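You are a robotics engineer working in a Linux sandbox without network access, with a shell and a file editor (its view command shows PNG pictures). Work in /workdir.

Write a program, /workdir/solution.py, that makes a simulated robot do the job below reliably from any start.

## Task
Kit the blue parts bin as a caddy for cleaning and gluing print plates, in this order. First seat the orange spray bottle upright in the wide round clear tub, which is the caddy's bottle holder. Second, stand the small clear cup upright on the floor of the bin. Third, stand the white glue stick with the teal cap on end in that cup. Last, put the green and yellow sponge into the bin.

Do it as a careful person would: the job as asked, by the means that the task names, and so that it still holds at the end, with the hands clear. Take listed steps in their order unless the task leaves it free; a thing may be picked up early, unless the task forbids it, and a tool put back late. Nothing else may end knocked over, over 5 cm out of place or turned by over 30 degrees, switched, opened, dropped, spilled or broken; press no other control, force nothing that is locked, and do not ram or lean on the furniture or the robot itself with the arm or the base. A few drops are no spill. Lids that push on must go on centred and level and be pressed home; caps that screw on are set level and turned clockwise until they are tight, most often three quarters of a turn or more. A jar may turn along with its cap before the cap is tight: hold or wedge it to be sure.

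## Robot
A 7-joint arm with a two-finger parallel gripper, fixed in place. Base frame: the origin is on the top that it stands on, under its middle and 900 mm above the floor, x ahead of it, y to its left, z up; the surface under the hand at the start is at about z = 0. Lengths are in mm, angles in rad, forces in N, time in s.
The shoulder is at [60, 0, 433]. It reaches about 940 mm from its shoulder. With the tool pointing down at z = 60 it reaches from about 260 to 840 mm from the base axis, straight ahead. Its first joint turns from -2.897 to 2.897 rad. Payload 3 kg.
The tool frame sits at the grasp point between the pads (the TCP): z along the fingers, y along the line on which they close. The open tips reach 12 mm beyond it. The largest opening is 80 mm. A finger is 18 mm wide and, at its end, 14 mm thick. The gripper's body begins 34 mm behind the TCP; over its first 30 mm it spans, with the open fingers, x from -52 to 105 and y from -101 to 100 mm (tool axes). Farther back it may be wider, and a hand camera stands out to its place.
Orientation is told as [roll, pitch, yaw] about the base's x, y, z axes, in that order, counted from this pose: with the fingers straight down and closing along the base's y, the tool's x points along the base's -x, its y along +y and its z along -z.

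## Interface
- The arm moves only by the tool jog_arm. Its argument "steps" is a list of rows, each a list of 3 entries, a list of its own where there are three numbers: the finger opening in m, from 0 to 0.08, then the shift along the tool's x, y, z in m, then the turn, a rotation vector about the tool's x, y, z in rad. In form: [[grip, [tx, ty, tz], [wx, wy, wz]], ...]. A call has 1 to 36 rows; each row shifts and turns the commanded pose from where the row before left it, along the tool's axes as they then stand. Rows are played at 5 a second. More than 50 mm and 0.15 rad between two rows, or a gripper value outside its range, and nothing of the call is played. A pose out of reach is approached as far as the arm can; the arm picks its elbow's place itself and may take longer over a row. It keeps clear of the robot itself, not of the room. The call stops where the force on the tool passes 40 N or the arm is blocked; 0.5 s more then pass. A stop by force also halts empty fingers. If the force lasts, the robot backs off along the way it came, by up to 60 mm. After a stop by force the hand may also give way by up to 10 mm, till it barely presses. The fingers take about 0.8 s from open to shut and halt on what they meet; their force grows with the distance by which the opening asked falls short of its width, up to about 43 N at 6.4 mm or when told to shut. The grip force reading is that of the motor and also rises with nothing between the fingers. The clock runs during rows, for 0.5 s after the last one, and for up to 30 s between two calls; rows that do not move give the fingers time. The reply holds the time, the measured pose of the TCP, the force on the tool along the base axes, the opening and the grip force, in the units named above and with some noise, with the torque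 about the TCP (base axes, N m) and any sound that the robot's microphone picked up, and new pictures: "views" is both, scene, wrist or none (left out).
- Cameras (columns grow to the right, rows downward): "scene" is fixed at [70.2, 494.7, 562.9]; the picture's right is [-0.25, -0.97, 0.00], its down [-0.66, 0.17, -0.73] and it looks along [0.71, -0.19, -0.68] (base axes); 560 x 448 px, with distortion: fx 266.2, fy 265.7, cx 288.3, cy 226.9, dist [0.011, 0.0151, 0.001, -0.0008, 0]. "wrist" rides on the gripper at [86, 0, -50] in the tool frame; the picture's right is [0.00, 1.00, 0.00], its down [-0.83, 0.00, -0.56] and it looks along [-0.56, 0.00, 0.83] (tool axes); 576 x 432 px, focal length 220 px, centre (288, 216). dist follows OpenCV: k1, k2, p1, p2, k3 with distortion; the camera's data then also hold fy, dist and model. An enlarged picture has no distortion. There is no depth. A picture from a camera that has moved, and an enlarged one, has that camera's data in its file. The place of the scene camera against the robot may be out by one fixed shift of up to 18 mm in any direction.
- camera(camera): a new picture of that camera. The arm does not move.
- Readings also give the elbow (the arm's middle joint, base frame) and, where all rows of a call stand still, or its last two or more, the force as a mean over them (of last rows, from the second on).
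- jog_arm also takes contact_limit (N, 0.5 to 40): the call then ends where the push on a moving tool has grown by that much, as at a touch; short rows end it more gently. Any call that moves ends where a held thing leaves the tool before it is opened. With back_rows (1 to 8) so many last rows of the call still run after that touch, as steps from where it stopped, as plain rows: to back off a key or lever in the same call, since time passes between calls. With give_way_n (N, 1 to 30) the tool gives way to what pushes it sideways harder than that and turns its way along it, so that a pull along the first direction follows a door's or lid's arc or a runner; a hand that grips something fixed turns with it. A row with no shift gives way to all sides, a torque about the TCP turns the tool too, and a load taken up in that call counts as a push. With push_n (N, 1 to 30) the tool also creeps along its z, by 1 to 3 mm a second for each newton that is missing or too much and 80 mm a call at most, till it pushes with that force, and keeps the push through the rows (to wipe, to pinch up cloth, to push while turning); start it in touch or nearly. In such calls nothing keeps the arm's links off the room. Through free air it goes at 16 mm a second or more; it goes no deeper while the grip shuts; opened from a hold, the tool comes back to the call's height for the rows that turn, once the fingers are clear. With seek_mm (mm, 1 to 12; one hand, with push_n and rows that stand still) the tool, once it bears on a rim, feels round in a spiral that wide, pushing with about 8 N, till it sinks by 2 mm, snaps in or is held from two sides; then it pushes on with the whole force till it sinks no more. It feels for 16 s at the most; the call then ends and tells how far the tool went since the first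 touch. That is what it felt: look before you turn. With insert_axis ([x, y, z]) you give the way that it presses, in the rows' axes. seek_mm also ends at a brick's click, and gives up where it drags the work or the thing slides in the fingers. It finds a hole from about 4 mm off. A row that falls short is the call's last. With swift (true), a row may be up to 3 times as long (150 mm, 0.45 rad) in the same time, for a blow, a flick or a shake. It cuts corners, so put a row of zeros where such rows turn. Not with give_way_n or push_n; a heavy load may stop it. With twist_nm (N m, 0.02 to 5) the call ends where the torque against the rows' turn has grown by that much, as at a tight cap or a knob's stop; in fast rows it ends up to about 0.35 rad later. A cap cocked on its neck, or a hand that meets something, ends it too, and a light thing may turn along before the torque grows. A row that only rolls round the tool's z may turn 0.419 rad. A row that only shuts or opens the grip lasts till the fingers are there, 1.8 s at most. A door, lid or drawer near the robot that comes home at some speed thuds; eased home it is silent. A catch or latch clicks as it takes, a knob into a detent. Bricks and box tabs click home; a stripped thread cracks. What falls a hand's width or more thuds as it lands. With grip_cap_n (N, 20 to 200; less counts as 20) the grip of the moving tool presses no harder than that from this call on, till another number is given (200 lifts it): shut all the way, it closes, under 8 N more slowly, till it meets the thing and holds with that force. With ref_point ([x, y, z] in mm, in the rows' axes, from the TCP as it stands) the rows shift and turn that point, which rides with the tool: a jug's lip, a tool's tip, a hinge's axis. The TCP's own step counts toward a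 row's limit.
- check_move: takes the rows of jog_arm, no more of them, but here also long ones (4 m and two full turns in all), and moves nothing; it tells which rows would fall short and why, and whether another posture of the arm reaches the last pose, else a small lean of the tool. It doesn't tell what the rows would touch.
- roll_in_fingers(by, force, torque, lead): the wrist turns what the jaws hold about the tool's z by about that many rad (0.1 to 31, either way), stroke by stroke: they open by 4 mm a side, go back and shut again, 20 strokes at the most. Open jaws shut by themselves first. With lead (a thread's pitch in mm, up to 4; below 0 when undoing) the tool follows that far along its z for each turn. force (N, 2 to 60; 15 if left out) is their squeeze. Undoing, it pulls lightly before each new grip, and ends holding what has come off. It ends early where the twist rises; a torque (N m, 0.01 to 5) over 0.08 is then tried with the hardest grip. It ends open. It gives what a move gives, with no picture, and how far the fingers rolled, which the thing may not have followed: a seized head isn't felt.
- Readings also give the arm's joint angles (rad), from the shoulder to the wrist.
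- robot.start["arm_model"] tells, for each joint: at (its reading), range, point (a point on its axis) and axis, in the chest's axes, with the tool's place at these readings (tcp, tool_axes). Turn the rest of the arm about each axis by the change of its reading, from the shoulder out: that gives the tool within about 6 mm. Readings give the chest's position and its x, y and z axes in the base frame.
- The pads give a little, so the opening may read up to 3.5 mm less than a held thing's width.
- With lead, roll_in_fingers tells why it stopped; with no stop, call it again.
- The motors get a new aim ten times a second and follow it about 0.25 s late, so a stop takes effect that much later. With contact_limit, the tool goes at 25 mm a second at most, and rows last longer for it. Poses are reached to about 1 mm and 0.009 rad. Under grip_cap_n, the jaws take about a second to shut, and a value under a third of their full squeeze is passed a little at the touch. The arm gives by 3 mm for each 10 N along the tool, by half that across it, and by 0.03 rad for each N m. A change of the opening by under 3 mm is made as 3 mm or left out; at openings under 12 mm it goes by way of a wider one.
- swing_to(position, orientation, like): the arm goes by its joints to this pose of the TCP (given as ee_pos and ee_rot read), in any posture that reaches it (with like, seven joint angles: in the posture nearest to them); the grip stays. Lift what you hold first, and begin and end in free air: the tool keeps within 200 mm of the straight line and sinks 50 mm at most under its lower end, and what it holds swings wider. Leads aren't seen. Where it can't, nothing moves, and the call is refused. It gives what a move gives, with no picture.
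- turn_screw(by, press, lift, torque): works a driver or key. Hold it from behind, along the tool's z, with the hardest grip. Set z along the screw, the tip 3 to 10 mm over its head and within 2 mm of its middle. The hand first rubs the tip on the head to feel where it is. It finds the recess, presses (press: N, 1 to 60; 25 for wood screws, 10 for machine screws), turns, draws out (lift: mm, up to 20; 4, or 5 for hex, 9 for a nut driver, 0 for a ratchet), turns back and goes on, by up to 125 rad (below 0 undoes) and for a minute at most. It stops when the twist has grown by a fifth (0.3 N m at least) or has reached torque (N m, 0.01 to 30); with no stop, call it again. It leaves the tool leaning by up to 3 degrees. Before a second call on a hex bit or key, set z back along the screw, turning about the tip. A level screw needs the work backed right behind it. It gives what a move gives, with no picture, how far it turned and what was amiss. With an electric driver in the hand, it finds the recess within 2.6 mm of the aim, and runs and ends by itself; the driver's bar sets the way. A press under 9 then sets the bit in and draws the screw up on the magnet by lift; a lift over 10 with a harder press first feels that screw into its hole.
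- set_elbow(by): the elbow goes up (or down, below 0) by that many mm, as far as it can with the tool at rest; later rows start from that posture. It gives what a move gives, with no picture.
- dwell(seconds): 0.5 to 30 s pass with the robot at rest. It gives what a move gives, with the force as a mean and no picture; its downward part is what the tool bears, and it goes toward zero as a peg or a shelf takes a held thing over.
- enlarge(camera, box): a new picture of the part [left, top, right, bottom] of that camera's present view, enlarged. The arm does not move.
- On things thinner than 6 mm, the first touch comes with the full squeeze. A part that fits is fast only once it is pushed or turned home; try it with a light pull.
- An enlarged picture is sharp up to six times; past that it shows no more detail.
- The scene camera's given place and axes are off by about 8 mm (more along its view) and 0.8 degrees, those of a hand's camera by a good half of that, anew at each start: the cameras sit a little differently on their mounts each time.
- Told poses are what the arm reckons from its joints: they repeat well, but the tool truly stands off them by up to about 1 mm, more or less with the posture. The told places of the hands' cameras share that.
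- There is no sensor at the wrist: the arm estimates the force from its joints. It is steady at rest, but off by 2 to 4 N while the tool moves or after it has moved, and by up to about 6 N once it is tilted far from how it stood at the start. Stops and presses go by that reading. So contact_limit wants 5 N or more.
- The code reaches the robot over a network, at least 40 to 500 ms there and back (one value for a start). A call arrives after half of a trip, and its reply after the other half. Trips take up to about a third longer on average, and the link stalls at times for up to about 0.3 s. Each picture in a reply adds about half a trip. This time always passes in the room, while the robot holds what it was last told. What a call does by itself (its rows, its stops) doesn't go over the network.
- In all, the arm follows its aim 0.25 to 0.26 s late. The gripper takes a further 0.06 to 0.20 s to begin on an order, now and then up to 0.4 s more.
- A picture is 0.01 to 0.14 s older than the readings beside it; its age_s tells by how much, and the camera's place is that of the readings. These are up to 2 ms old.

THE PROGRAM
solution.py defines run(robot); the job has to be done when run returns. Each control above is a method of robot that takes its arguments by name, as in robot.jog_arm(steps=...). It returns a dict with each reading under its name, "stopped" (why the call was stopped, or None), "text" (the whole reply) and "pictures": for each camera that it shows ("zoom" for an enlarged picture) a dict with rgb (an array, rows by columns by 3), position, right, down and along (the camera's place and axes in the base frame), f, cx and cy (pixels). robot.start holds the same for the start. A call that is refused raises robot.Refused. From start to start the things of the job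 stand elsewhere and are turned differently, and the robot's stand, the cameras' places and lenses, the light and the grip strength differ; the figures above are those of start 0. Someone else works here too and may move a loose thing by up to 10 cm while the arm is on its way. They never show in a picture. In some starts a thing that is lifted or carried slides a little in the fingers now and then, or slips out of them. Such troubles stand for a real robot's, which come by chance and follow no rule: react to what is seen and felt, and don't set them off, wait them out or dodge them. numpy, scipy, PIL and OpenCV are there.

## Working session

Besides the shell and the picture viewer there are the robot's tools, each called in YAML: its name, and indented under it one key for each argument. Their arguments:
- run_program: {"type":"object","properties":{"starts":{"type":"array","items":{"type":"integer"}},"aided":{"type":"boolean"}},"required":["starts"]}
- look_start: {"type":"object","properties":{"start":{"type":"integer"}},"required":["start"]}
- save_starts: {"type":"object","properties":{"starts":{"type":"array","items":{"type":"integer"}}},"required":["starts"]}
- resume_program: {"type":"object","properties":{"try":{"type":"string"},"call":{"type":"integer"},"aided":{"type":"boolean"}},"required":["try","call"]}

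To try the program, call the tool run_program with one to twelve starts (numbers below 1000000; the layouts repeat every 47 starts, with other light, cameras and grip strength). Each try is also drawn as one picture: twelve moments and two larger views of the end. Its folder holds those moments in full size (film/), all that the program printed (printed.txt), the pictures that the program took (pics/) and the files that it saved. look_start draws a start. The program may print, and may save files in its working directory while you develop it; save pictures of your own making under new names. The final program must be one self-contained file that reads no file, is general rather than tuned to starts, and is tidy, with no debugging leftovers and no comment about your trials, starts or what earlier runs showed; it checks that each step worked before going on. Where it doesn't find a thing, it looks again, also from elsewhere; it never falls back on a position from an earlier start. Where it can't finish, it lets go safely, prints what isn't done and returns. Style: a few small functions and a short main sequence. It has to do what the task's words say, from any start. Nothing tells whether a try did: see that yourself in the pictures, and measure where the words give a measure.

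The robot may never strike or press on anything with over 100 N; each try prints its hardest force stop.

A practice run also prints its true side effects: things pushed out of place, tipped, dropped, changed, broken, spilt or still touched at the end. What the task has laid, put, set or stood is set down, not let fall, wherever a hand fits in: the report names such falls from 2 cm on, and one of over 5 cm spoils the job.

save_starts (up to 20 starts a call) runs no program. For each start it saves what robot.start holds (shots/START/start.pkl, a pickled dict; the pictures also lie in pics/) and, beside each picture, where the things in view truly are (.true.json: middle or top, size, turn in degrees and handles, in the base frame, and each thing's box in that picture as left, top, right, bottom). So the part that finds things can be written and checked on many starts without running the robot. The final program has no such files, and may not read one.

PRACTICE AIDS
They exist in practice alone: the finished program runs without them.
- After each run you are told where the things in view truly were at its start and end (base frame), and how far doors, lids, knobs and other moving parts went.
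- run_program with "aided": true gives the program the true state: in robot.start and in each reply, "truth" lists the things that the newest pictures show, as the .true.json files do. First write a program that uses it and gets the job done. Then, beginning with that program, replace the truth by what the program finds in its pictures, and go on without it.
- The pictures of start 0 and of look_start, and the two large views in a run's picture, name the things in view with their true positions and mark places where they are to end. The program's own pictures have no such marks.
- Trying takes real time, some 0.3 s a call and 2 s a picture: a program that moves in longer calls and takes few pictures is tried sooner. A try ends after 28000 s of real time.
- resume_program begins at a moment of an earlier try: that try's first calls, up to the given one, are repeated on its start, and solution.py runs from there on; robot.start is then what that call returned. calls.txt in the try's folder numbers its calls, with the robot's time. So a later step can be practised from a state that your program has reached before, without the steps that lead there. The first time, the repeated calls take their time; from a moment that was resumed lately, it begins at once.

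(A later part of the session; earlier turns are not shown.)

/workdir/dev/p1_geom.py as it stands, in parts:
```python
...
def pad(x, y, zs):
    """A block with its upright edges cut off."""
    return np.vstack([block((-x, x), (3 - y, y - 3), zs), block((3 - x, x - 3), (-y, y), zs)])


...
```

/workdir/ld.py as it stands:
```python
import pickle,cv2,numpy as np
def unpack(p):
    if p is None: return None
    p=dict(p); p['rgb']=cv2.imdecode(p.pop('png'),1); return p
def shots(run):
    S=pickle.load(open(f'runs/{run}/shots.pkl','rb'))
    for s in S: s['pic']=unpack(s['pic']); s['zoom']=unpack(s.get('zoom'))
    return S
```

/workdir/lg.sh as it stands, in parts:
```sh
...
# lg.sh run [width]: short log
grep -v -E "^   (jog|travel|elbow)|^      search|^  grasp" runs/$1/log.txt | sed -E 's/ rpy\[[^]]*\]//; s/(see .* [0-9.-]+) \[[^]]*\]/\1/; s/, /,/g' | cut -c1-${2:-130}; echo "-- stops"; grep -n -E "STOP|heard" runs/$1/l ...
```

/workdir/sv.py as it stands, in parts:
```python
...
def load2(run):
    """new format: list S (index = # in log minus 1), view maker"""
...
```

run_program:
  starts: [42,27,10,21]
  aided: true

```text
start 42: the program ran to its end; ended at 601 s after 276 calls; force stops 0; side effects: none; picture: runs/016_start42/film.png
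truly, at the start (base frame, mm): alcohol spray bottle middle [559.0, 512.0, 112.0], turned -133.0 degrees; sample tub middle [672.0, 248.0, 45.0], turned -135.0 degrees; rinsing cup middle [610.0, 656.0, 43.0], turned 138.0 degrees; sample bin top [707.0, 283.0, 4.0], turned -45.0 degrees; glue stick middle [508.0, 385.0, 49.0], turned -34.0 degrees; sponge middle [474.0, 267.0, 16.0]; parts bin middle [707.0, 283.0, 63.0], turned -45.0 degrees; squirrel figurine middle [505.0, 13.0, 28.0], turned 175.0 degrees; kitchen scale middle [364.0, -25.0, 9.0], turned -135.0 degrees; filament spool middle [530.0, -205.0, 34.0], turned -115.0 degrees; filament spool middle [775.0, -68.0, 563.0], turned -135.0 degrees; plastic scraper middle [415.0, 97.0, 6.0], turned -135.0 degrees; toy sailboat middle [319.0, -157.0, 24.0], turned -125.0 degrees; kitchen scale tare button middle [264.0, -3.0, 19.0], slid to -0.0 (shut 0.0, open 2.0); sanding block middle [460.0, 149.0, 15.0], turned -47.0 degrees; cracked print middle [264.0, -104.0, 14.0], turned -155.0 degrees
truly, at the end (base frame, mm): alcohol spray bottle middle [664.0, 256.0, 120.0], turned -75.0 degrees; sample tub middle [672.0, 248.0, 45.0], turned -135.0 degrees; rinsing cup middle [738.0, 352.0, 47.0], turned -94.0 degrees; sample bin top [707.0, 283.0, 4.0], turned -45.0 degrees; glue stick middle [739.0, 353.0, 57.0], turned -32.0 degrees; sponge middle [761.0, 294.0, 52.0]; parts bin middle [707.0, 283.0, 63.0], turned -45.0 degrees; small spray bottle trigger middle [656.0, 285.0, 188.0], turned to -0.0 degrees (shut 0.0, open 20.0); penguin figurine middle [642.0, 403.0, 27.0], turned -115.0 degrees; fox figurine middle [599.0, 362.0, 25.0], turned -145.0 degrees; gnome figurine middle [683.0, 441.0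, 37.0], turned -150.0 degrees; chick figurine middle [567.0, 324.0, 20.0], turned -105.0 degrees; owl figurine middle [719.0, 482.0, 30.0], turned -125.0 degrees; printed box lid middle [587.0, 120.0, 11.0], turned -135.0 degrees; scrap tin middle [696.0, 67.0, 30.0], turned -135.0 degrees; print offcut middle [706.0, 50.0, 9.0], turned -123.0 degrees
truly, parts that move: kitchen scale tare button slides from 0 (shut) to 2 (open) mm: -0 at the start, -0 to -0 on the way, -0 at the end; small spray bottle trigger turns from 0 (shut) to 20 (open) degrees: -0 at the start, -0 to -0 on the way, -0 at the end

start 27: the program ran to its end; ended at 612 s after 280 calls; force stops 0; side effects: none; picture: runs/016_start27/film.png
truly, at the start (base frame, mm): alcohol spray bottle middle [313.0, 329.0, 112.0], turned 62.0 degrees; sample tub middle [778.0, 354.0, 45.0], turned -135.0 degrees; rinsing cup middle [515.0, 388.0, 43.0], turned 51.0 degrees; sample bin top [813.0, 389.0, 4.0], turned -45.0 degrees; glue stick middle [321.0, 229.0, 49.0], turned 122.0 degrees; sponge middle [629.0, 347.0, 16.0]; parts bin middle [813.0, 389.0, 63.0], turned -45.0 degrees; kitchen scale middle [470.0, 81.0, 9.0], turned -135.0 degrees; kitchen scale tare button middle [371.0, 103.0, 19.0], slid to -0.0 (shut 0.0, open 2.0); small spray bottle trigger middle [298.0, 302.0, 180.0], turned to -0.0 degrees (shut 0.0, open 20.0); cracked print middle [370.0, 2.0, 14.0], turned -155.0 degrees; toy sailboat middle [425.0, -51.0, 24.0], turned -125.0 degrees; squirrel figurine middle [611.0, 119.0, 28.0], turned 175.0 degrees; cracked print middle [314.0, 58.0, 17.0], turned -120.0 degrees; plastic scraper middle [521.0, 203.0, 6.0], turned -135.0 degrees; dryer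 lid middle [361.0, -219.0, 110.0], turned to -0.0 degrees (shut 0.0, open 100.0)
truly, at the end (base frame, mm): alcohol spray bottle middle [809.0, 382.0, 120.0], turned -167.0 degrees; sample tub middle [803.0, 377.0, 45.0], turned -125.0 degrees; rinsing cup middle [706.0, 330.0, 47.0], turned 57.0 degrees; sample bin top [776.0, 362.0, 4.0], turned -45.0 degrees; glue stick middle [707.0, 329.0, 57.0], turned 114.0 degrees; sponge middle [758.0, 294.0, 52.0]; parts bin middle [776.0, 362.0, 63.0], turned -45.0 degrees; small spray bottle trigger middle [839.0, 389.0, 188.0], turned to -0.0 degrees (shut 0.0, open 20.0); fox figurine middle [705.0, 468.0, 25.0], turned -145.0 degrees; chick figurine middle [673.0, 430.0, 20.0], turned -105.0 degrees; penguin figurine middle [748.0, 509.0, 27.0], turned -115.0 degrees; gnome figurine middle [789.0, 547.0, 37.0], turned -150.0 degrees; printed box lid middle [682.0, 216.0, 11.0], turned -135.0 degrees; owl figurine middle [825.0, 588.0, 30.0], turned -125.0 degrees; scrap tin middle [803.0, 173.0, 30.0], turned -135.0 degrees; sanding block middle [566.0, 255.0, 15.0], turned -47.0 degrees
truly, parts that move: kitchen scale tare button slides from 0 (shut) to 2 (open) mm: -0 at the start, -0 to -0 on the way, -0 at the end; small spray bottle trigger turns from 0 (shut) to 20 (open) degrees: -0 at the start, -0 to -0 on the way, -0 at the end; dryer lid turns from 0 (shut) to 100 (open) degrees: -0 at the start, -0 to -0 on the way, -0 at the end; green gear turns from 0 (shut) to 360 (open) degrees: -0 at the start, -0 to -0 on the way, -0 at the end; green gear turns from 0 (shut) to 360 (open) degrees: -0 at the start, -0 to -0 on the way, -0 at the end; green sun gear turns from 0 (shut) to 360 (open) degrees: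 0 at the start, 0 to 0 on the way, 0 at the end; green gear turns from 0 (shut) to 360 (open) degrees: -0 at the start, -0 to -0 on the way, -0 at the end

start 10: the program ran to its end; ended at 514 s after 235 calls; force stops 0; side effects: none; picture: runs/016_start10/film.png
truly, at the start (base frame, mm): alcohol spray bottle middle [279.0, 188.0, 112.0], turned -112.0 degrees; sample tub middle [636.0, 212.0, 45.0], turned -135.0 degrees; rinsing cup middle [488.0, 515.0, 43.0], turned 106.0 degrees; glue stick middle [233.0, 245.0, 49.0], turned 53.0 degrees; sponge middle [437.0, 255.0, 16.0]; parts bin middle [672.0, 248.0, 63.0], turned -45.0 degrees; small spray bottle trigger middle [290.0, 216.0, 180.0], turned to -0.0 degrees (shut 0.0, open 20.0); chick figurine middle [532.0, 289.0, 20.0], turned -105.0 degrees; sanding block middle [424.0, 113.0, 15.0], turned -47.0 degrees; fox figurine middle [563.0, 327.0, 25.0], turned -145.0 degrees; penguin figurine middle [606.0, 368.0, 27.0], turned -115.0 degrees
truly, at the end (base frame, mm): alcohol spray bottle middle [629.0, 220.0, 120.0], turned -75.0 degrees; sample tub middle [636.0, 212.0, 45.0], turned -135.0 degrees; rinsing cup middle [700.0, 316.0, 47.0], turned 91.0 degrees; sample bin top [672.0, 248.0, 4.0], turned -45.0 degrees; glue stick middle [697.0, 316.0, 57.0], turned 15.0 degrees; sponge middle [730.0, 264.0, 52.0]; parts bin middle [672.0, 248.0, 63.0], turned -45.0 degrees; small spray bottle trigger middle [621.0, 249.0, 188.0], turned to -0.0 degrees (shut 0.0, open 20.0); penguin figurine middle [606.0, 368.0, 27.0], turned -115.0 degrees; fox figurine middle [563.0, 327.0, 25.0], turned -145.0 degrees; gnome figurine middle [648.0, 405.0, 37.0], turned -150.0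 degrees; chick figurine middle [532.0, 289.0, 20.0], turned -105.0 degrees; owl figurine middle [684.0, 446.0, 30.0], turned -125.0 degrees; printed box lid middle [552.0, 85.0, 11.0], turned -135.0 degrees; scrap tin middle [661.0, 32.0, 30.0], turned -135.0 degrees; sanding block middle [424.0, 113.0, 15.0], turned -47.0 degrees
truly, parts that move: small spray bottle trigger turns from 0 (shut) to 20 (open) degrees: -0 at the start, -0 to -0 on the way, -0 at the end; kitchen scale tare button slides from 0 (shut) to 2 (open) mm: -0 at the start, -0 to -0 on the way, -0 at the end

start 21: the program ran to its end; ended at 592 s after 254 calls; force stops 0; side effects: none; picture: runs/016_start21/film.png
truly, at the start (base frame, mm): alcohol spray bottle middle [765.0, -52.0, 112.0], turned 31.0 degrees; sample tub middle [700.0, -300.0, 45.0], turned 180.0 degrees; rinsing cup middle [921.0, -35.0, 43.0], turned 69.0 degrees; sample bin top [750.0, -300.0, 4.0], turned -90.0 degrees; glue stick middle [297.0, -130.0, 49.0], turned 89.0 degrees; sponge middle [590.0, -200.0, 16.0]; parts bin middle [750.0, -300.0, 63.0], turned -90.0 degrees; plastic scraper middle [412.0, -225.0, 6.0], turned 180.0 degrees; kitchen scale tare button middle [235.0, -189.0, 19.0], slid to -0.0 (shut 0.0, open 2.0); kitchen scale middle [290.0, -275.0, 9.0], turned 180.0 degrees; sanding block middle [480.0, -220.0, 15.0], turned -92.0 degrees
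truly, at the end (base frame, mm): alcohol spray bottle middle [692.0, -306.0, 120.0], turned 60.0 degrees; sample tub middle [700.0, -300.0, 45.0], turned 180.0 degrees; rinsing cup middle [818.0, -272.0, 47.0], turned -123.0 degrees; sample bin top [750.0, -300.0, 4.0], turned -90.0 degrees; glue stick middle [820.0, -272.0, 57.0], turned -48.0 degrees; sponge middle [792.0, -328.0, 52.0]; parts bin middle [750.0, -300.0, 63.0], turned -90.0 degrees; small spray bottle trigger middle [676.0, -333.0, 188.0], turned to -0.0 degrees (shut 0.0, open 20.0); penguin figurine middle [789.0, -169.0, 27.0], turned -160.0 degrees; gnome figurine middle [845.0, -172.0, 37.0], turned 165.0 degrees; fox figurine middle [729.0, -168.0, 25.0], turned 170.0 degrees; chick figurine middle [680.0, -172.0, 20.0], turned -150.0 degrees; owl figurine middle [899.0, -168.0, 30.0], turned -170.0 degrees; printed box lid middle [550.0, -330.0, 11.0], turned 180.0 degrees; print offcut middle [596.0, -426.0, 9.0], turned 180.0 degrees; scrap tin middle [590.0, -445.0, 30.0], turned 180.0 degrees
truly, parts that move: kitchen scale tare button slides from 0 (shut) to 2 (open) mm: -0 at the start, -0 to -0 on the way, -0 at the end; small spray bottle trigger turns from 0 (shut) to 20 (open) degrees: -0 at the start, -0 to -0 on the way, -0 at the end
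```

```bash
cd /workdir; for s in 42 27 10 21; do echo "=== $s"; grep -E "^(plan|  staged|GRIP|SLID|LOST|PUT|END|set down|   SHORT)|STOP" runs/016_start$s/log.txt | sed -E 's/ q=\[[^]]*\]//; s/ r=\[[^]]*\]//; s/ rpy\[[^]]*\]//' | cut -c1-170; cat runs/016_start$s/printed.txt; done
```

```text
=== 42
plan spray bottle take 1.0 leave 1.0 direct 2.0 0
GRIP spray bottle 23.9
set down spray bottle [667.4, 244.8, 208.0] short by -3.0 room [71.6 74.4]
plan cup take 1.2 leave 2.6 direct 7.8 33
  staged 6.9 18 [1.2]
GRIP cup 5.2
set down cup [434.7, 488.9, 80.0] short by -3.0 room [74.1 75. ]
   jog 6 {'contact_limit': 8} t=279.8 p=[434.9, 489.2, 83.4] F=[0.6, 1.3, 0.7] w=4.9 ff=22.9 STOP stopped in row 6: the force on the tool changed by as much as was asked;
plan cup take 1.0 leave 2.6 direct 3.6 1
GRIP cup 3.6
set down cup [764.0, 336.2, 80.0] short by 13.0 room [-14.   7.]
plan glue stick take 1.0 leave 2.7 direct 3.7 0
GRIP glue stick 24.7
set down glue stick [738.4, 351.2, 95.0] short by -2.0 room [1.  6.6]
plan sponge take 1.5 leave 2.6 direct inf 0
  staged 10.2 1 [3.8]
GRIP sponge 22.9
set down sponge [406.2, 360.8, 78.0] short by -3.0 room [99. 99.]
LOST sponge
plan sponge take 1.0 leave 2.6 direct 3.6 29
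GRIP sponge 9.6
set down sponge [740.9, 288.9, 91.0] short by 12.0 room [-5.3  7. ]
END bin [0.0, 0.0, 0.0]
END spray bottle [-4.2, -54.2, 8.0]
END cup [-26.0, 70.9, 4.0]
END glue stick [-27.0, 72.2, 8.0]
END sponge [28.5, 46.4, 52.0]
END tub [-1.1, -51.2, 4.0]
=== 27
GRIP bin 3.0
plan spray bottle take 1.0 leave 1.1 direct 2.1 13
GRIP spray bottle 24.0
set down spray bottle [747.3, 325.4, 213.0] short by -3.0 room [80.2 82.8]
   jog 3 {'contact_limit': 8} t=253.2 p=[802.8, 381.1, 213.1] F=[-1.8, -1.9, -5.0] w=24.0 ff=42.0 STOP stopped in row 3: the force on the tool changed by as much as was a
plan cup take 1.0 leave 2.6 direct 3.6 1
GRIP cup 3.9
set down cup [721.5, 302.9, 80.0] short by 13.0 room [-14.   7.]
plan glue stick take 1.0 leave 2.7 direct 3.8 0
GRIP glue stick 24.8
set down glue stick [707.4, 330.0, 95.0] short by -2.0 room [1.  6.7]
plan sponge take 9.4 leave 7.9 direct inf 0
  staged 26.5 6 [9.4]
plan sponge take 6.8 leave 7.9 direct inf 0
  staged 18.4 3 [6.8]
GRIP sponge 23.2
set down sponge [472.2, 384.8, 78.0] short by -3.0 room [125.7 125.8]
plan sponge take 1.0 leave 7.9 direct 8.9 42
GRIP sponge 10.3
set down sponge [761.0, 307.1, 91.0] short by 17.0 room [-3.   0.8]
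END bin [0.0, -0.0, 0.0]
END spray bottle [4.6, 29.0, 8.0]
END cup [-26.6, -72.6, 4.0]
END glue stick [-26.5, -72.3, 8.0]
END sponge [32.5, -63.8, 52.0]
END tub [9.6, 28.8, 4.0]
=== 10
plan spray bottle take 1.1 leave 1.0 direct 2.2 10
GRIP spray bottle 24.0
set down spray bottle [631.5, 210.2, 213.0] short by -3.0 room [77.  79.7]
   jog 6 {'contact_limit': 8} t=189.0 p=[631.9, 209.8, 213.6] F=[-0.9, -0.8, 0.0] w=24.0 ff=30.2 STOP stopped in row 6: the force on the tool changed by as much as was as
plan cup take 1.0 leave 2.6 direct 3.6 0
GRIP cup 4.2
set down cup [707.1, 285.6, 80.0] short by 13.0 room [-14.   7.]
plan glue stick take 1.1 leave 2.7 direct 3.8 4
GRIP glue stick 24.4
set down glue stick [699.1, 315.6, 95.0] short by 0.0 room [-0.8  6.5]
plan sponge take 1.1 leave 2.6 direct inf 0
  staged 7.5 1 [1.1]
GRIP sponge 23.4
set down sponge [418.2, 336.8, 78.0] short by -3.0 room [128.5 128.5]
LOST sponge
plan sponge take 1.0 leave 2.6 direct 3.6 29
GRIP sponge 10.6
set down sponge [710.5, 259.8, 91.0] short by 12.0 room [-3.   7.1]
END bin [-0.0, 0.0, 0.0]
END spray bottle [-2.9, -54.2, 8.0]
END cup [-28.1, 68.0, 4.0]
END glue stick [-31.0, 66.4, 8.0]
END sponge [27.4, 53.4, 52.0]
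END tub [-0.3, -50.3, 4.0]
=== 21
plan spray bottle take 1.0 leave 1.0 direct 2.0 1
GRIP spray bottle 24.1
set down spray bottle [696.8, -298.5, 208.0] short by -3.0 room [71.8 74.6]
plan cup take 1.4 leave 3.1 direct 13.5 32
  staged 7.6 18 [1.4]
GRIP cup 5.5
set down cup [618.0, -13.5, 80.0] short by -3.0 room [82.3 84.5]
   jog 6 {'contact_limit': 8} t=278.4 p=[618.3, -13.4, 80.8] F=[0.5, 1.2, -0.4] w=5.5 ff=16.6 STOP stopped in row 6: the force on the tool changed by as much as was asked
plan cup take 1.0 leave 3.1 direct 4.1 2
GRIP cup 4.1
set down cup [795.9, -293.9, 80.0] short by 15.0 room [-14.6   5.4]
plan glue stick take 1.1 leave 2.8 direct 3.9 10
GRIP glue stick 25.2
set down glue stick [819.7, -272.4, 95.0] short by 6.0 room [-4.6  6.2]
plan sponge take 4.6 leave 2.6 direct inf 0
  staged 11.1 1 [4.6]
GRIP sponge 24.8
set down sponge [615.5, -71.9, 78.0] short by -3.0 room [115.3 115.3]
plan sponge take 1.0 leave 2.6 direct 3.6 29
GRIP sponge 11.1
set down sponge [782.2, -316.5, 91.0] short by 12.0 room [-3.  7.]
END bin [0.0, 0.0, 0.0]
END spray bottle [-1.5, -53.7, 8.0]
END cup [-28.7, 70.2, 4.0]
END glue stick [-28.4, 70.4, 8.0]
END sponge [25.9, 44.0, 52.0]
END tub [0.3, -50.1, 4.0]
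```

View /workdir/runs/016_start27/film.png

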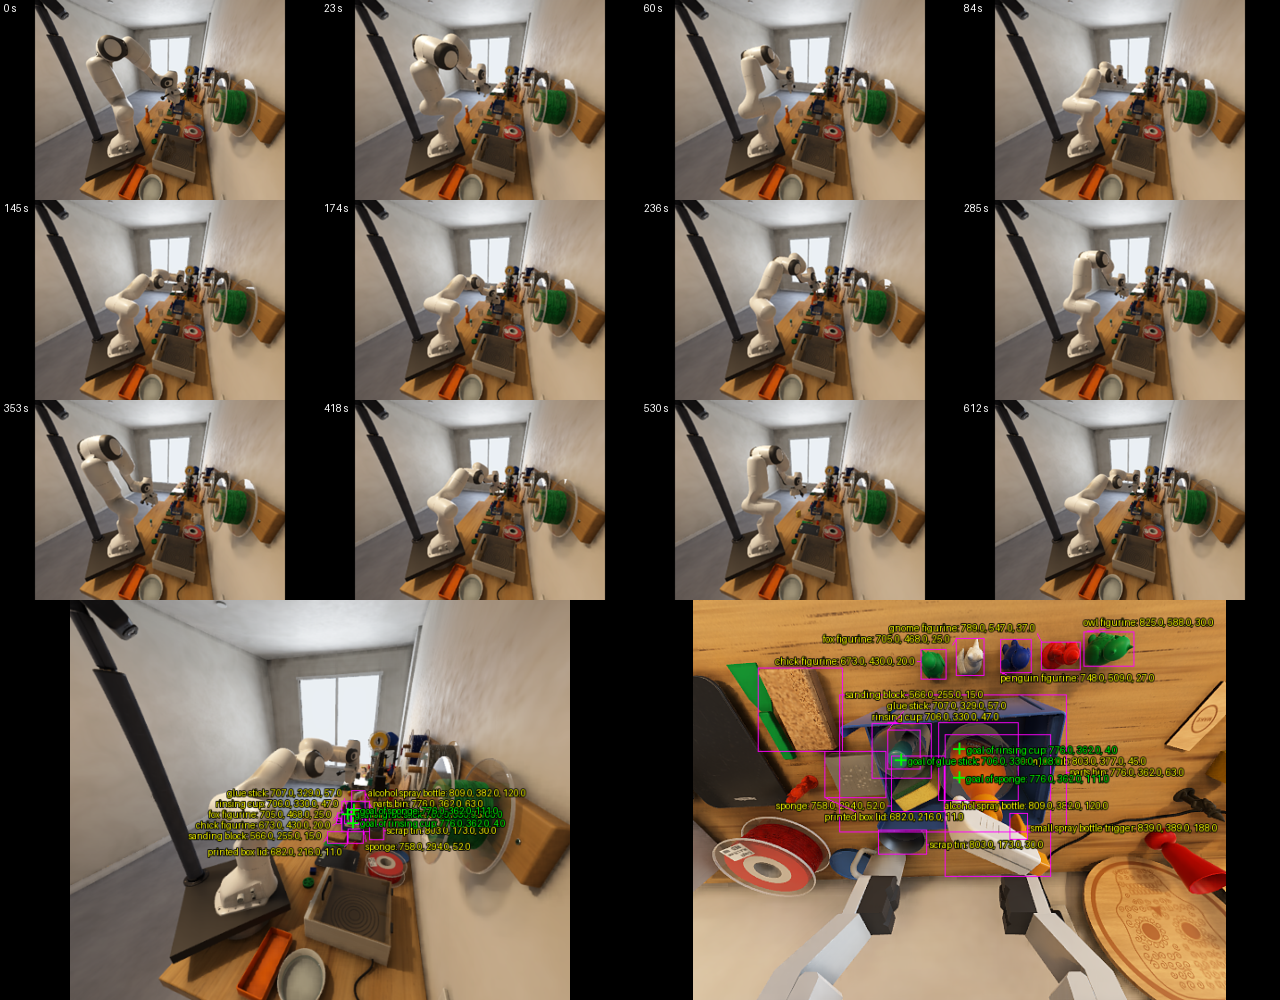

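```bash
cd /workdir && for s in 42 10; do echo "=== $s"; grep -B14 -A8 "^LOST" runs/016_start$s/log.txt | sed -E 's/ q=\[[^]]*\]//' | cut -c1-230; done; echo; grep -A22 "staged 26.5" runs/016_start27/log.txt | grep -v "jog" | cut -c1-200
```

```text
=== 42
   jog 1 {'grip_cap_n': 20} t=478.0 p=[458.5, 293.0, 24.6] r=[-0.002, 0.007, -1.053] F=[-0.1, 1.0, 1.3] w=26.8 ff=12.7
   jog 2 {} t=479.0 p=[458.1, 292.7, 24.6] r=[0.0, 0.007, -1.053] F=[0.6, 1.3, 2.1] w=22.9 ff=16.6
GRIP sponge 22.9
see #51 sag sponge 0.28 [472.9, 266.7, 16.9] rpy[0.0, -0.4, 119.7] err [-2.1, 1.7, -0.1] yaw -9.5 0.5
   jog 4 {} t=480.7 p=[458.3, 292.1, 49.4] r=[-0.002, 0.007, -1.053] F=[0.5, -0.6, -2.1] w=21.8 ff=16.6
see #52 sag sponge 0.22 [472.9, 266.7, 33.9] rpy[0.0, -0.4, 119.7] err [-2.1, 1.7, -2.1] yaw -10.0 9.5
set down sponge [406.2, 360.8, 78.0] rpy[105.0, -90.0, 0.0] short by -3.0 room [99. 99.]
   carry heights [105, 104, 104, 102, 99, 93, 82, 66, 41, 30, 29, 27, 28, 28, 28, 28, 28, 28, 28, 28, 28, 28, 28, 28, 28, 28, 28, 28, 28, 28, 28, 27, 27, 27, 27, 27, 27, 27, 27, 27, 26, 26, 26, 26, 26, 26, 26, 26, 26, 26, 26, 26, 
   jog 32 {} t=488.0 p=[439.6, 319.9, 91.8] r=[-0.002, 0.614, 0.075] F=[-1.1, 1.5, 0.4] w=3.6 ff=19.2
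   elbow t=489.1 p=[439.0, 320.4, 90.7] r=[-0.004, 0.614, 0.075] F=[-0.5, 2.2, 0.1] w=3.6 ff=18.9 TEXT out of reach, approached as far as the arm can: row 1
   jog 32 {} t=496.1 p=[407.3, 359.2, 101.6] r=[-0.033, 1.548, 1.757] F=[2.2, 2.6, 0.0] w=3.6 ff=18.1
   jog 5 {} t=497.6 p=[406.4, 360.6, 101.1] r=[1.613, 1.571, -2.835] F=[2.6, 3.0, -0.6] w=3.6 ff=18.2
   jog 1 {'contact_limit': 14} t=498.4 p=[405.7, 361.4, 101.3] r=[1.5, 1.571, -2.948] F=[2.5, 3.5, -0.6] w=3.6 ff=18.0
   jog 6 {'contact_limit': 8} t=500.2 p=[407.3, 361.1, 75.2] r=[2.899, 1.571, -1.55] F=[2.7, 3.3, 1.8] w=3.6 ff=18.3
LOST sponge
   jog 1 {'grip_cap_n': 200} t=501.6 p=[406.7, 360.7, 74.5] r=[0.96, 1.564, 2.789] F=[4.5, 3.0, 0.1] w=80.1 ff=0.0
   jog 2 {} t=502.6 p=[406.7, 360.7, 74.5] r=[0.955, 1.564, 2.784] F=[4.5, 3.0, 0.1] w=80.1 ff=0.0
   jog 6 {} t=504.4 p=[395.0, 403.4, 74.7] r=[1.019, 1.564, 2.847] F=[3.6, 2.6, 0.3] w=80.1 ff=0.0
   jog 32 {} t=511.4 p=[386.6, 393.3, 300.7] r=[0.002, 0.98, 0.946] F=[1.3, 4.6, 0.1] w=80.1 ff=0.1
   jog 32 {} t=518.4 p=[374.7, 373.6, 300.0] r=[0.002, 0.005, -0.515] F=[1.3, 0.3, -2.0] w=80.1 ff=0.0
   jog 1 {} t=519.1 p=[374.6, 373.7, 300.0] r=[0.002, -0.003, -0.515] F=[1.1, 0.3, -1.9] w=80.1 ff=0.1
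   jog 1 {} t=519.9 p=[374.6, 373.6, 300.0] r=[0.002, -0.003, -0.515] F=[1.0, 0.3, -2.0] w=80.1 ff=0.0
   jog 32 {} t=527.1 p=[409.0, 313.1, 299.7] r=[0.005, -0.005, 1.571] F=[-0.9, 0.8, 0.4] w=80.1 ff=0.1
=== 10
   jog 5 {'contact_limit': 9} t=389.1 p=[413.3, 234.3, 23.5] r=[0.0, -0.005, 0.735] F=[0.7, -0.7, 1.7] w=70.0 ff=0.1
   jog 1 {'grip_cap_n': 20} t=392.1 p=[413.4, 234.6, 24.0] r=[-0.004, -0.002, 0.733] F=[-0.1, -1.8, 3.1] w=25.0 ff=14.4
   jog 2 {} t=393.1 p=[413.3, 234.5, 24.3] r=[-0.002, -0.002, 0.733] F=[0.2, -1.4, 2.8] w=23.4 ff=16.4
GRIP sponge 23.4
see #41 sag sponge 0.26 [435.6, 254.6, 18.4] rpy[-0.1, -0.1, 42.0] err [-2.4, -1.4, 1.4] yaw 171.2 -1.0
   jog 4 {} t=394.8 p=[413.1, 234.5, 49.6] r=[-0.002, -0.003, 0.733] F=[-1.2, -1.0, 0.5] w=22.6 ff=15.8
see #42 sag sponge 0.21 [435.6, 254.6, 36.9] rpy[-0.1, -0.1, 42.0] err [-1.4, -1.4, -1.1] yaw 173.3 6.5
set down sponge [418.2, 336.8, 78.0] rpy[105.0, -90.0, 0.0] short by -3.0 room [128.5 128.5]
   carry heights [44, 44, 44, 41, 42, 47, 45, 43, 39, 32, 40, 37, 34, 29, 29, 29, 29, 29, 29, 28, 28, 28, 28, 27, 27, 27, 26, 26, 26, 26, 26, 26, 26, 26, 26, 26, 26, 26, 26, 26, 26]
   jog 32 {} t=402.1 p=[418.9, 324.2, 104.6] r=[-0.004, 1.381, 1.695] F=[-2.0, -1.3, 2.5] w=10.6 ff=3.6
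   jog 9 {} t=404.5 p=[418.3, 337.0, 100.5] r=[2.41, 1.567, -2.033] F=[-2.7, -2.5, 1.2] w=4.4 ff=15.7
   elbow t=405.4 p=[418.3, 337.0, 100.6] r=[2.314, 1.569, -2.129] F=[-2.8, -2.4, 1.2] w=4.4 ff=15.8 TEXT out of reach, approached as far as the arm can: row 1
   jog 1 {'contact_limit': 14} t=406.3 p=[418.0, 336.5, 100.5] r=[2.215, 1.569, -2.237] F=[-2.6, -2.3, 1.8] w=4.4 ff=15.4
   jog 6 {'contact_limit': 8} t=408.6 p=[417.9, 336.1, 76.3] r=[-2.014, 1.571, -0.185] F=[-3.3, -1.4, 5.4] w=4.1 ff=17.2
LOST sponge
   jog 1 {'grip_cap_n': 200} t=410.2 p=[417.5, 336.6, 75.5] r=[-2.457, 1.571, -0.628] F=[-2.8, -1.2, 2.3] w=80.0 ff=0.0
   jog 2 {} t=411.2 p=[417.5, 336.6, 75.5] r=[-2.433, 1.571, -0.604] F=[-2.8, -1.3, 2.3] w=80.0 ff=0.0
   jog 6 {} t=413.1 p=[406.2, 380.2, 75.6] r=[-2.344, 1.571, -0.513] F=[-2.3, -2.8, -0.3] w=80.0 ff=0.1
   jog 32 {} t=420.2 p=[398.7, 368.5, 300.2] r=[0.0, 0.991, 0.951] F=[-1.8, -1.4, 2.6] w=80.0 ff=0.2
   elbow t=421.1 p=[398.7, 368.6, 300.0] r=[0.0, 0.991, 0.953] F=[-2.0, -1.4, 2.3] w=80.0 ff=0.0 TEXT out of reach, approached as far as the arm can: row 1
   jog 32 {} t=428.1 p=[386.4, 350.8, 299.5] r=[0.002, 0.005, -0.56] F=[0.3, -0.4, 2.4] w=80.0 ff=0.1
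   elbow t=429.1 p=[386.4, 350.7, 299.4] r=[0.002, 0.007, -0.56] F=[0.2, -0.5, 2.4] w=80.0 ff=0.0 TEXT out of reach, approached as far as the arm can: row 1
   jog 2 {} t=430.1 p=[385.8, 350.0, 300.2] r=[-0.005, -0.006, -0.569] F=[1.2, -1.2, 2.3] w=80.0 ff=0.1

  staged 26.5 6 [9.4]
  grasp [30.0, 0.0, 7.0] rpy[180.0, -30.0, 180.0] goal in bin [-299.1, -205.2, 48.0] rpy[179.5, -90.0, 0.0] False
   elbow t=432.0 p=[614.2, 321.7, 279.5] r=[0.002, 0.524, -2.185] F=[1.1, -0.9, 0.3] w=69.6 ff=0.1 q=[0.7, 0.37, -0.14, 2.11, 0.97, 0.28, 1.88] TEXT out of reach, approached as far as the arm can: row
see #44 confirm sponge 0.60 [618.7, 348.8, 16.5] rpy[0.0, 0.0, 54.7] err [1.7, 0.8, 0.5] yaw 0.1
   elbow t=443.2 p=[601.8, 374.8, 299.8] r=[0.0, -0.004, -0.765] F=[-0.1, -3.2, 0.8] w=69.6 ff=0.1 q=[0.77, 0.48, -0.19, 1.76, 0.1, 0.91, 1.31] TEXT out of reach, approached as far as the arm can: row
   elbow t=460.9 p=[669.1, 357.0, 299.4] r=[0.0, -0.002, -2.862] F=[0.2, -1.9, 0.0] w=69.6 ff=0.0 q=[0.36, 0.63, 0.21, 1.52, -0.14, 1.01, -2.81] TEXT out of reach, approached as far as the arm can: ro
   elbow t=462.6 p=[669.5, 357.9, 300.5] r=[0.0, 0.0, -2.862] F=[-0.2, -2.2, -0.3] w=69.6 ff=0.0 q=[0.36, 0.63, 0.21, 1.52, -0.14, 1.01, -2.81] TEXT out of reach, approached as far as the arm can: row
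see #47 study sponge 0.53 [617.0, 347.1, 16.5] rpy[0.0, 0.0, 54.7] err [0.0, -0.9, 0.5] yaw 0.1
plan sponge take 6.8 leave 7.9 direct inf 0
   spots [[-227.0, -202.0], [-299.0, -205.0], [-201.0, -134.0]]
```

```bash
cd /workdir && for s in 42 10; do echo "=== $s"; grep -A30 "^LOST" runs/016_start$s/log.txt | grep "^see" | cut -c1-230; ls runs/016_start$s/film; done; grep -h -A8 "GRIP sponge 2" runs/01[1-6]*/log.txt | grep -E "GRIP|jog (32|[12][0-9])" | sed -E 's/ q=\[[^]]*\]//; s/ p=\[[^]]*\]//; s/ F=\[[^]]*\]//' | cut -c1-100 | head -70; cat > t24.py <<'E'
from sv import *
run=sys.argv[1]; ids=[int(a) for a in sys.argv[2:]]
S,V=load2(run); ims=[]
for i in ids:
    im=V(i-1).bgr; h=430; ims.append(cv2.resize(im,(int(im.shape[1]*h/im.shape[0]),h)))
W=max(sum(x.shape[1] for x in ims[k:k+3]) for k in range(0,len(ims),3))
rows=[np.hstack(ims[k:k+3]) for k in range(0,len(ims),3)]
cv2.imwrite('m.png',np.vstack([np.pad(r,((0,0),(0,W-r.shape[1]),(0,0))) for r in rows]))
E
python t24.py 016_start42 50 51 52 53 54 55
```

```text
=== 42
see #55 study sponge 0.49 [408.6, 328.4, 45.0] rpy[13.9, -90.0, -52.1] err [-0.6, -2.2, -3.0] yaw 179.5
see #56 confirm sponge 0.63 [405.9, 326.7, 45.0] rpy[13.9, -90.0, -51.3] err [-3.3, -3.9, -3.0] yaw -179.6
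see #57 confirm sponge 0.60 [405.1, 325.0, 45.0] rpy[13.9, -90.0, -50.9] err [-4.1, -5.7, -3.0] yaw -179.2
see #58 sag sponge 0.28 [405.3, 325.0, 48.3] rpy[-37.0, -90.0, 0.0] err [-3.9, -5.6, 1.3] yaw -179.7 -4.0
see #59 sag sponge 0.30 [405.3, 325.0, 74.3] rpy[-37.0, -90.0, 0.0] err [-3.9, -6.6, 1.3] yaw 179.0 -4.0
00_0s.png
01_29s.png
02_53s.png
03_86s.png
04_136s.png
05_169s.png
06_211s.png
07_254s.png
08_330s.png
09_410s.png
10_488s.png
11_601s.png
=== 10
see #45 study sponge 0.54 [427.1, 308.9, 45.0] rpy[64.6, 90.0, 130.9] err [0.1, 1.0, -3.0] yaw 133.3
see #46 confirm sponge 0.76 [423.9, 311.1, 45.0] rpy[64.6, 90.0, 131.7] err [-3.1, 3.1, -3.0] yaw 134.1
see #47 confirm sponge 0.65 [423.0, 311.1, 45.0] rpy[64.6, 90.0, 131.7] err [-4.0, 3.1, -3.0] yaw 134.1
00_0s.png
01_22s.png
02_54s.png
03_79s.png
04_131s.png
05_160s.png
06_208s.png
07_249s.png
08_301s.png
09_357s.png
10_458s.png
11_514s.png
GRIP sponge 25.3
GRIP sponge 23.1
   jog 28 {} t=210.1 r=[0.009, 1.391, 1.589] w=22.4 ff=16.6
GRIP sponge 22.9
   jog 11 {} t=242.8 r=[0.0, 1.4, 1.828] w=22.1 ff=17.4
GRIP sponge 23.2
GRIP sponge 24.1
   jog 12 {} t=275.5 r=[-1.215, 1.567, 0.615] w=22.5 ff=16.8
GRIP sponge 22.8
GRIP sponge 22.9
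GRIP sponge 23.9
   jog 15 {} t=242.7 r=[0.007, 1.222, 0.011] w=23.2 ff=17.1
GRIP sponge 25.9
   jog 28 {} t=457.7 r=[-0.005, 1.222, 0.784] w=25.0 ff=15.2
GRIP sponge 22.8
GRIP sponge 22.8
   jog 32 {} t=409.0 r=[-0.003, 0.986, 1.468] w=22.1 ff=16.5
   jog 20 {} t=413.6 r=[0.93, 1.564, 3.028] w=22.1 ff=17.1
GRIP sponge 23.0
   jog 32 {} t=474.5 r=[0.005, 0.661, 0.756] w=22.8 ff=17.1
   jog 27 {} t=480.7 r=[-0.035, 1.398, 1.796] w=22.8 ff=17.7
GRIP sponge 23.0
   jog 32 {} t=379.2 r=[0.003, 0.787, -0.267] w=22.2 ff=15.9
GRIP sponge 23.4
   jog 32 {} t=402.1 r=[-0.004, 1.381, 1.695] w=10.6 ff=3.6
GRIP sponge 24.8
   jog 32 {} t=481.9 r=[-0.012, 1.236, 0.853] w=23.7 ff=15.2
   jog 11 {} t=484.9 r=[0.386, 1.564, 1.431] w=23.7 ff=14.9
GRIP sponge 23.2
   jog 32 {} t=496.9 r=[0.009, 1.026, 1.634] w=22.2 ff=17.1
   jog 12 {} t=501.0 r=[0.002, 1.391, 1.834] w=22.1 ff=17.4
GRIP sponge 22.9
   jog 32 {} t=488.0 r=[-0.002, 0.614, 0.075] w=3.6 ff=19.2
   jog 32 {} t=496.1 r=[-0.033, 1.548, 1.757] w=3.6 ff=18.1
```

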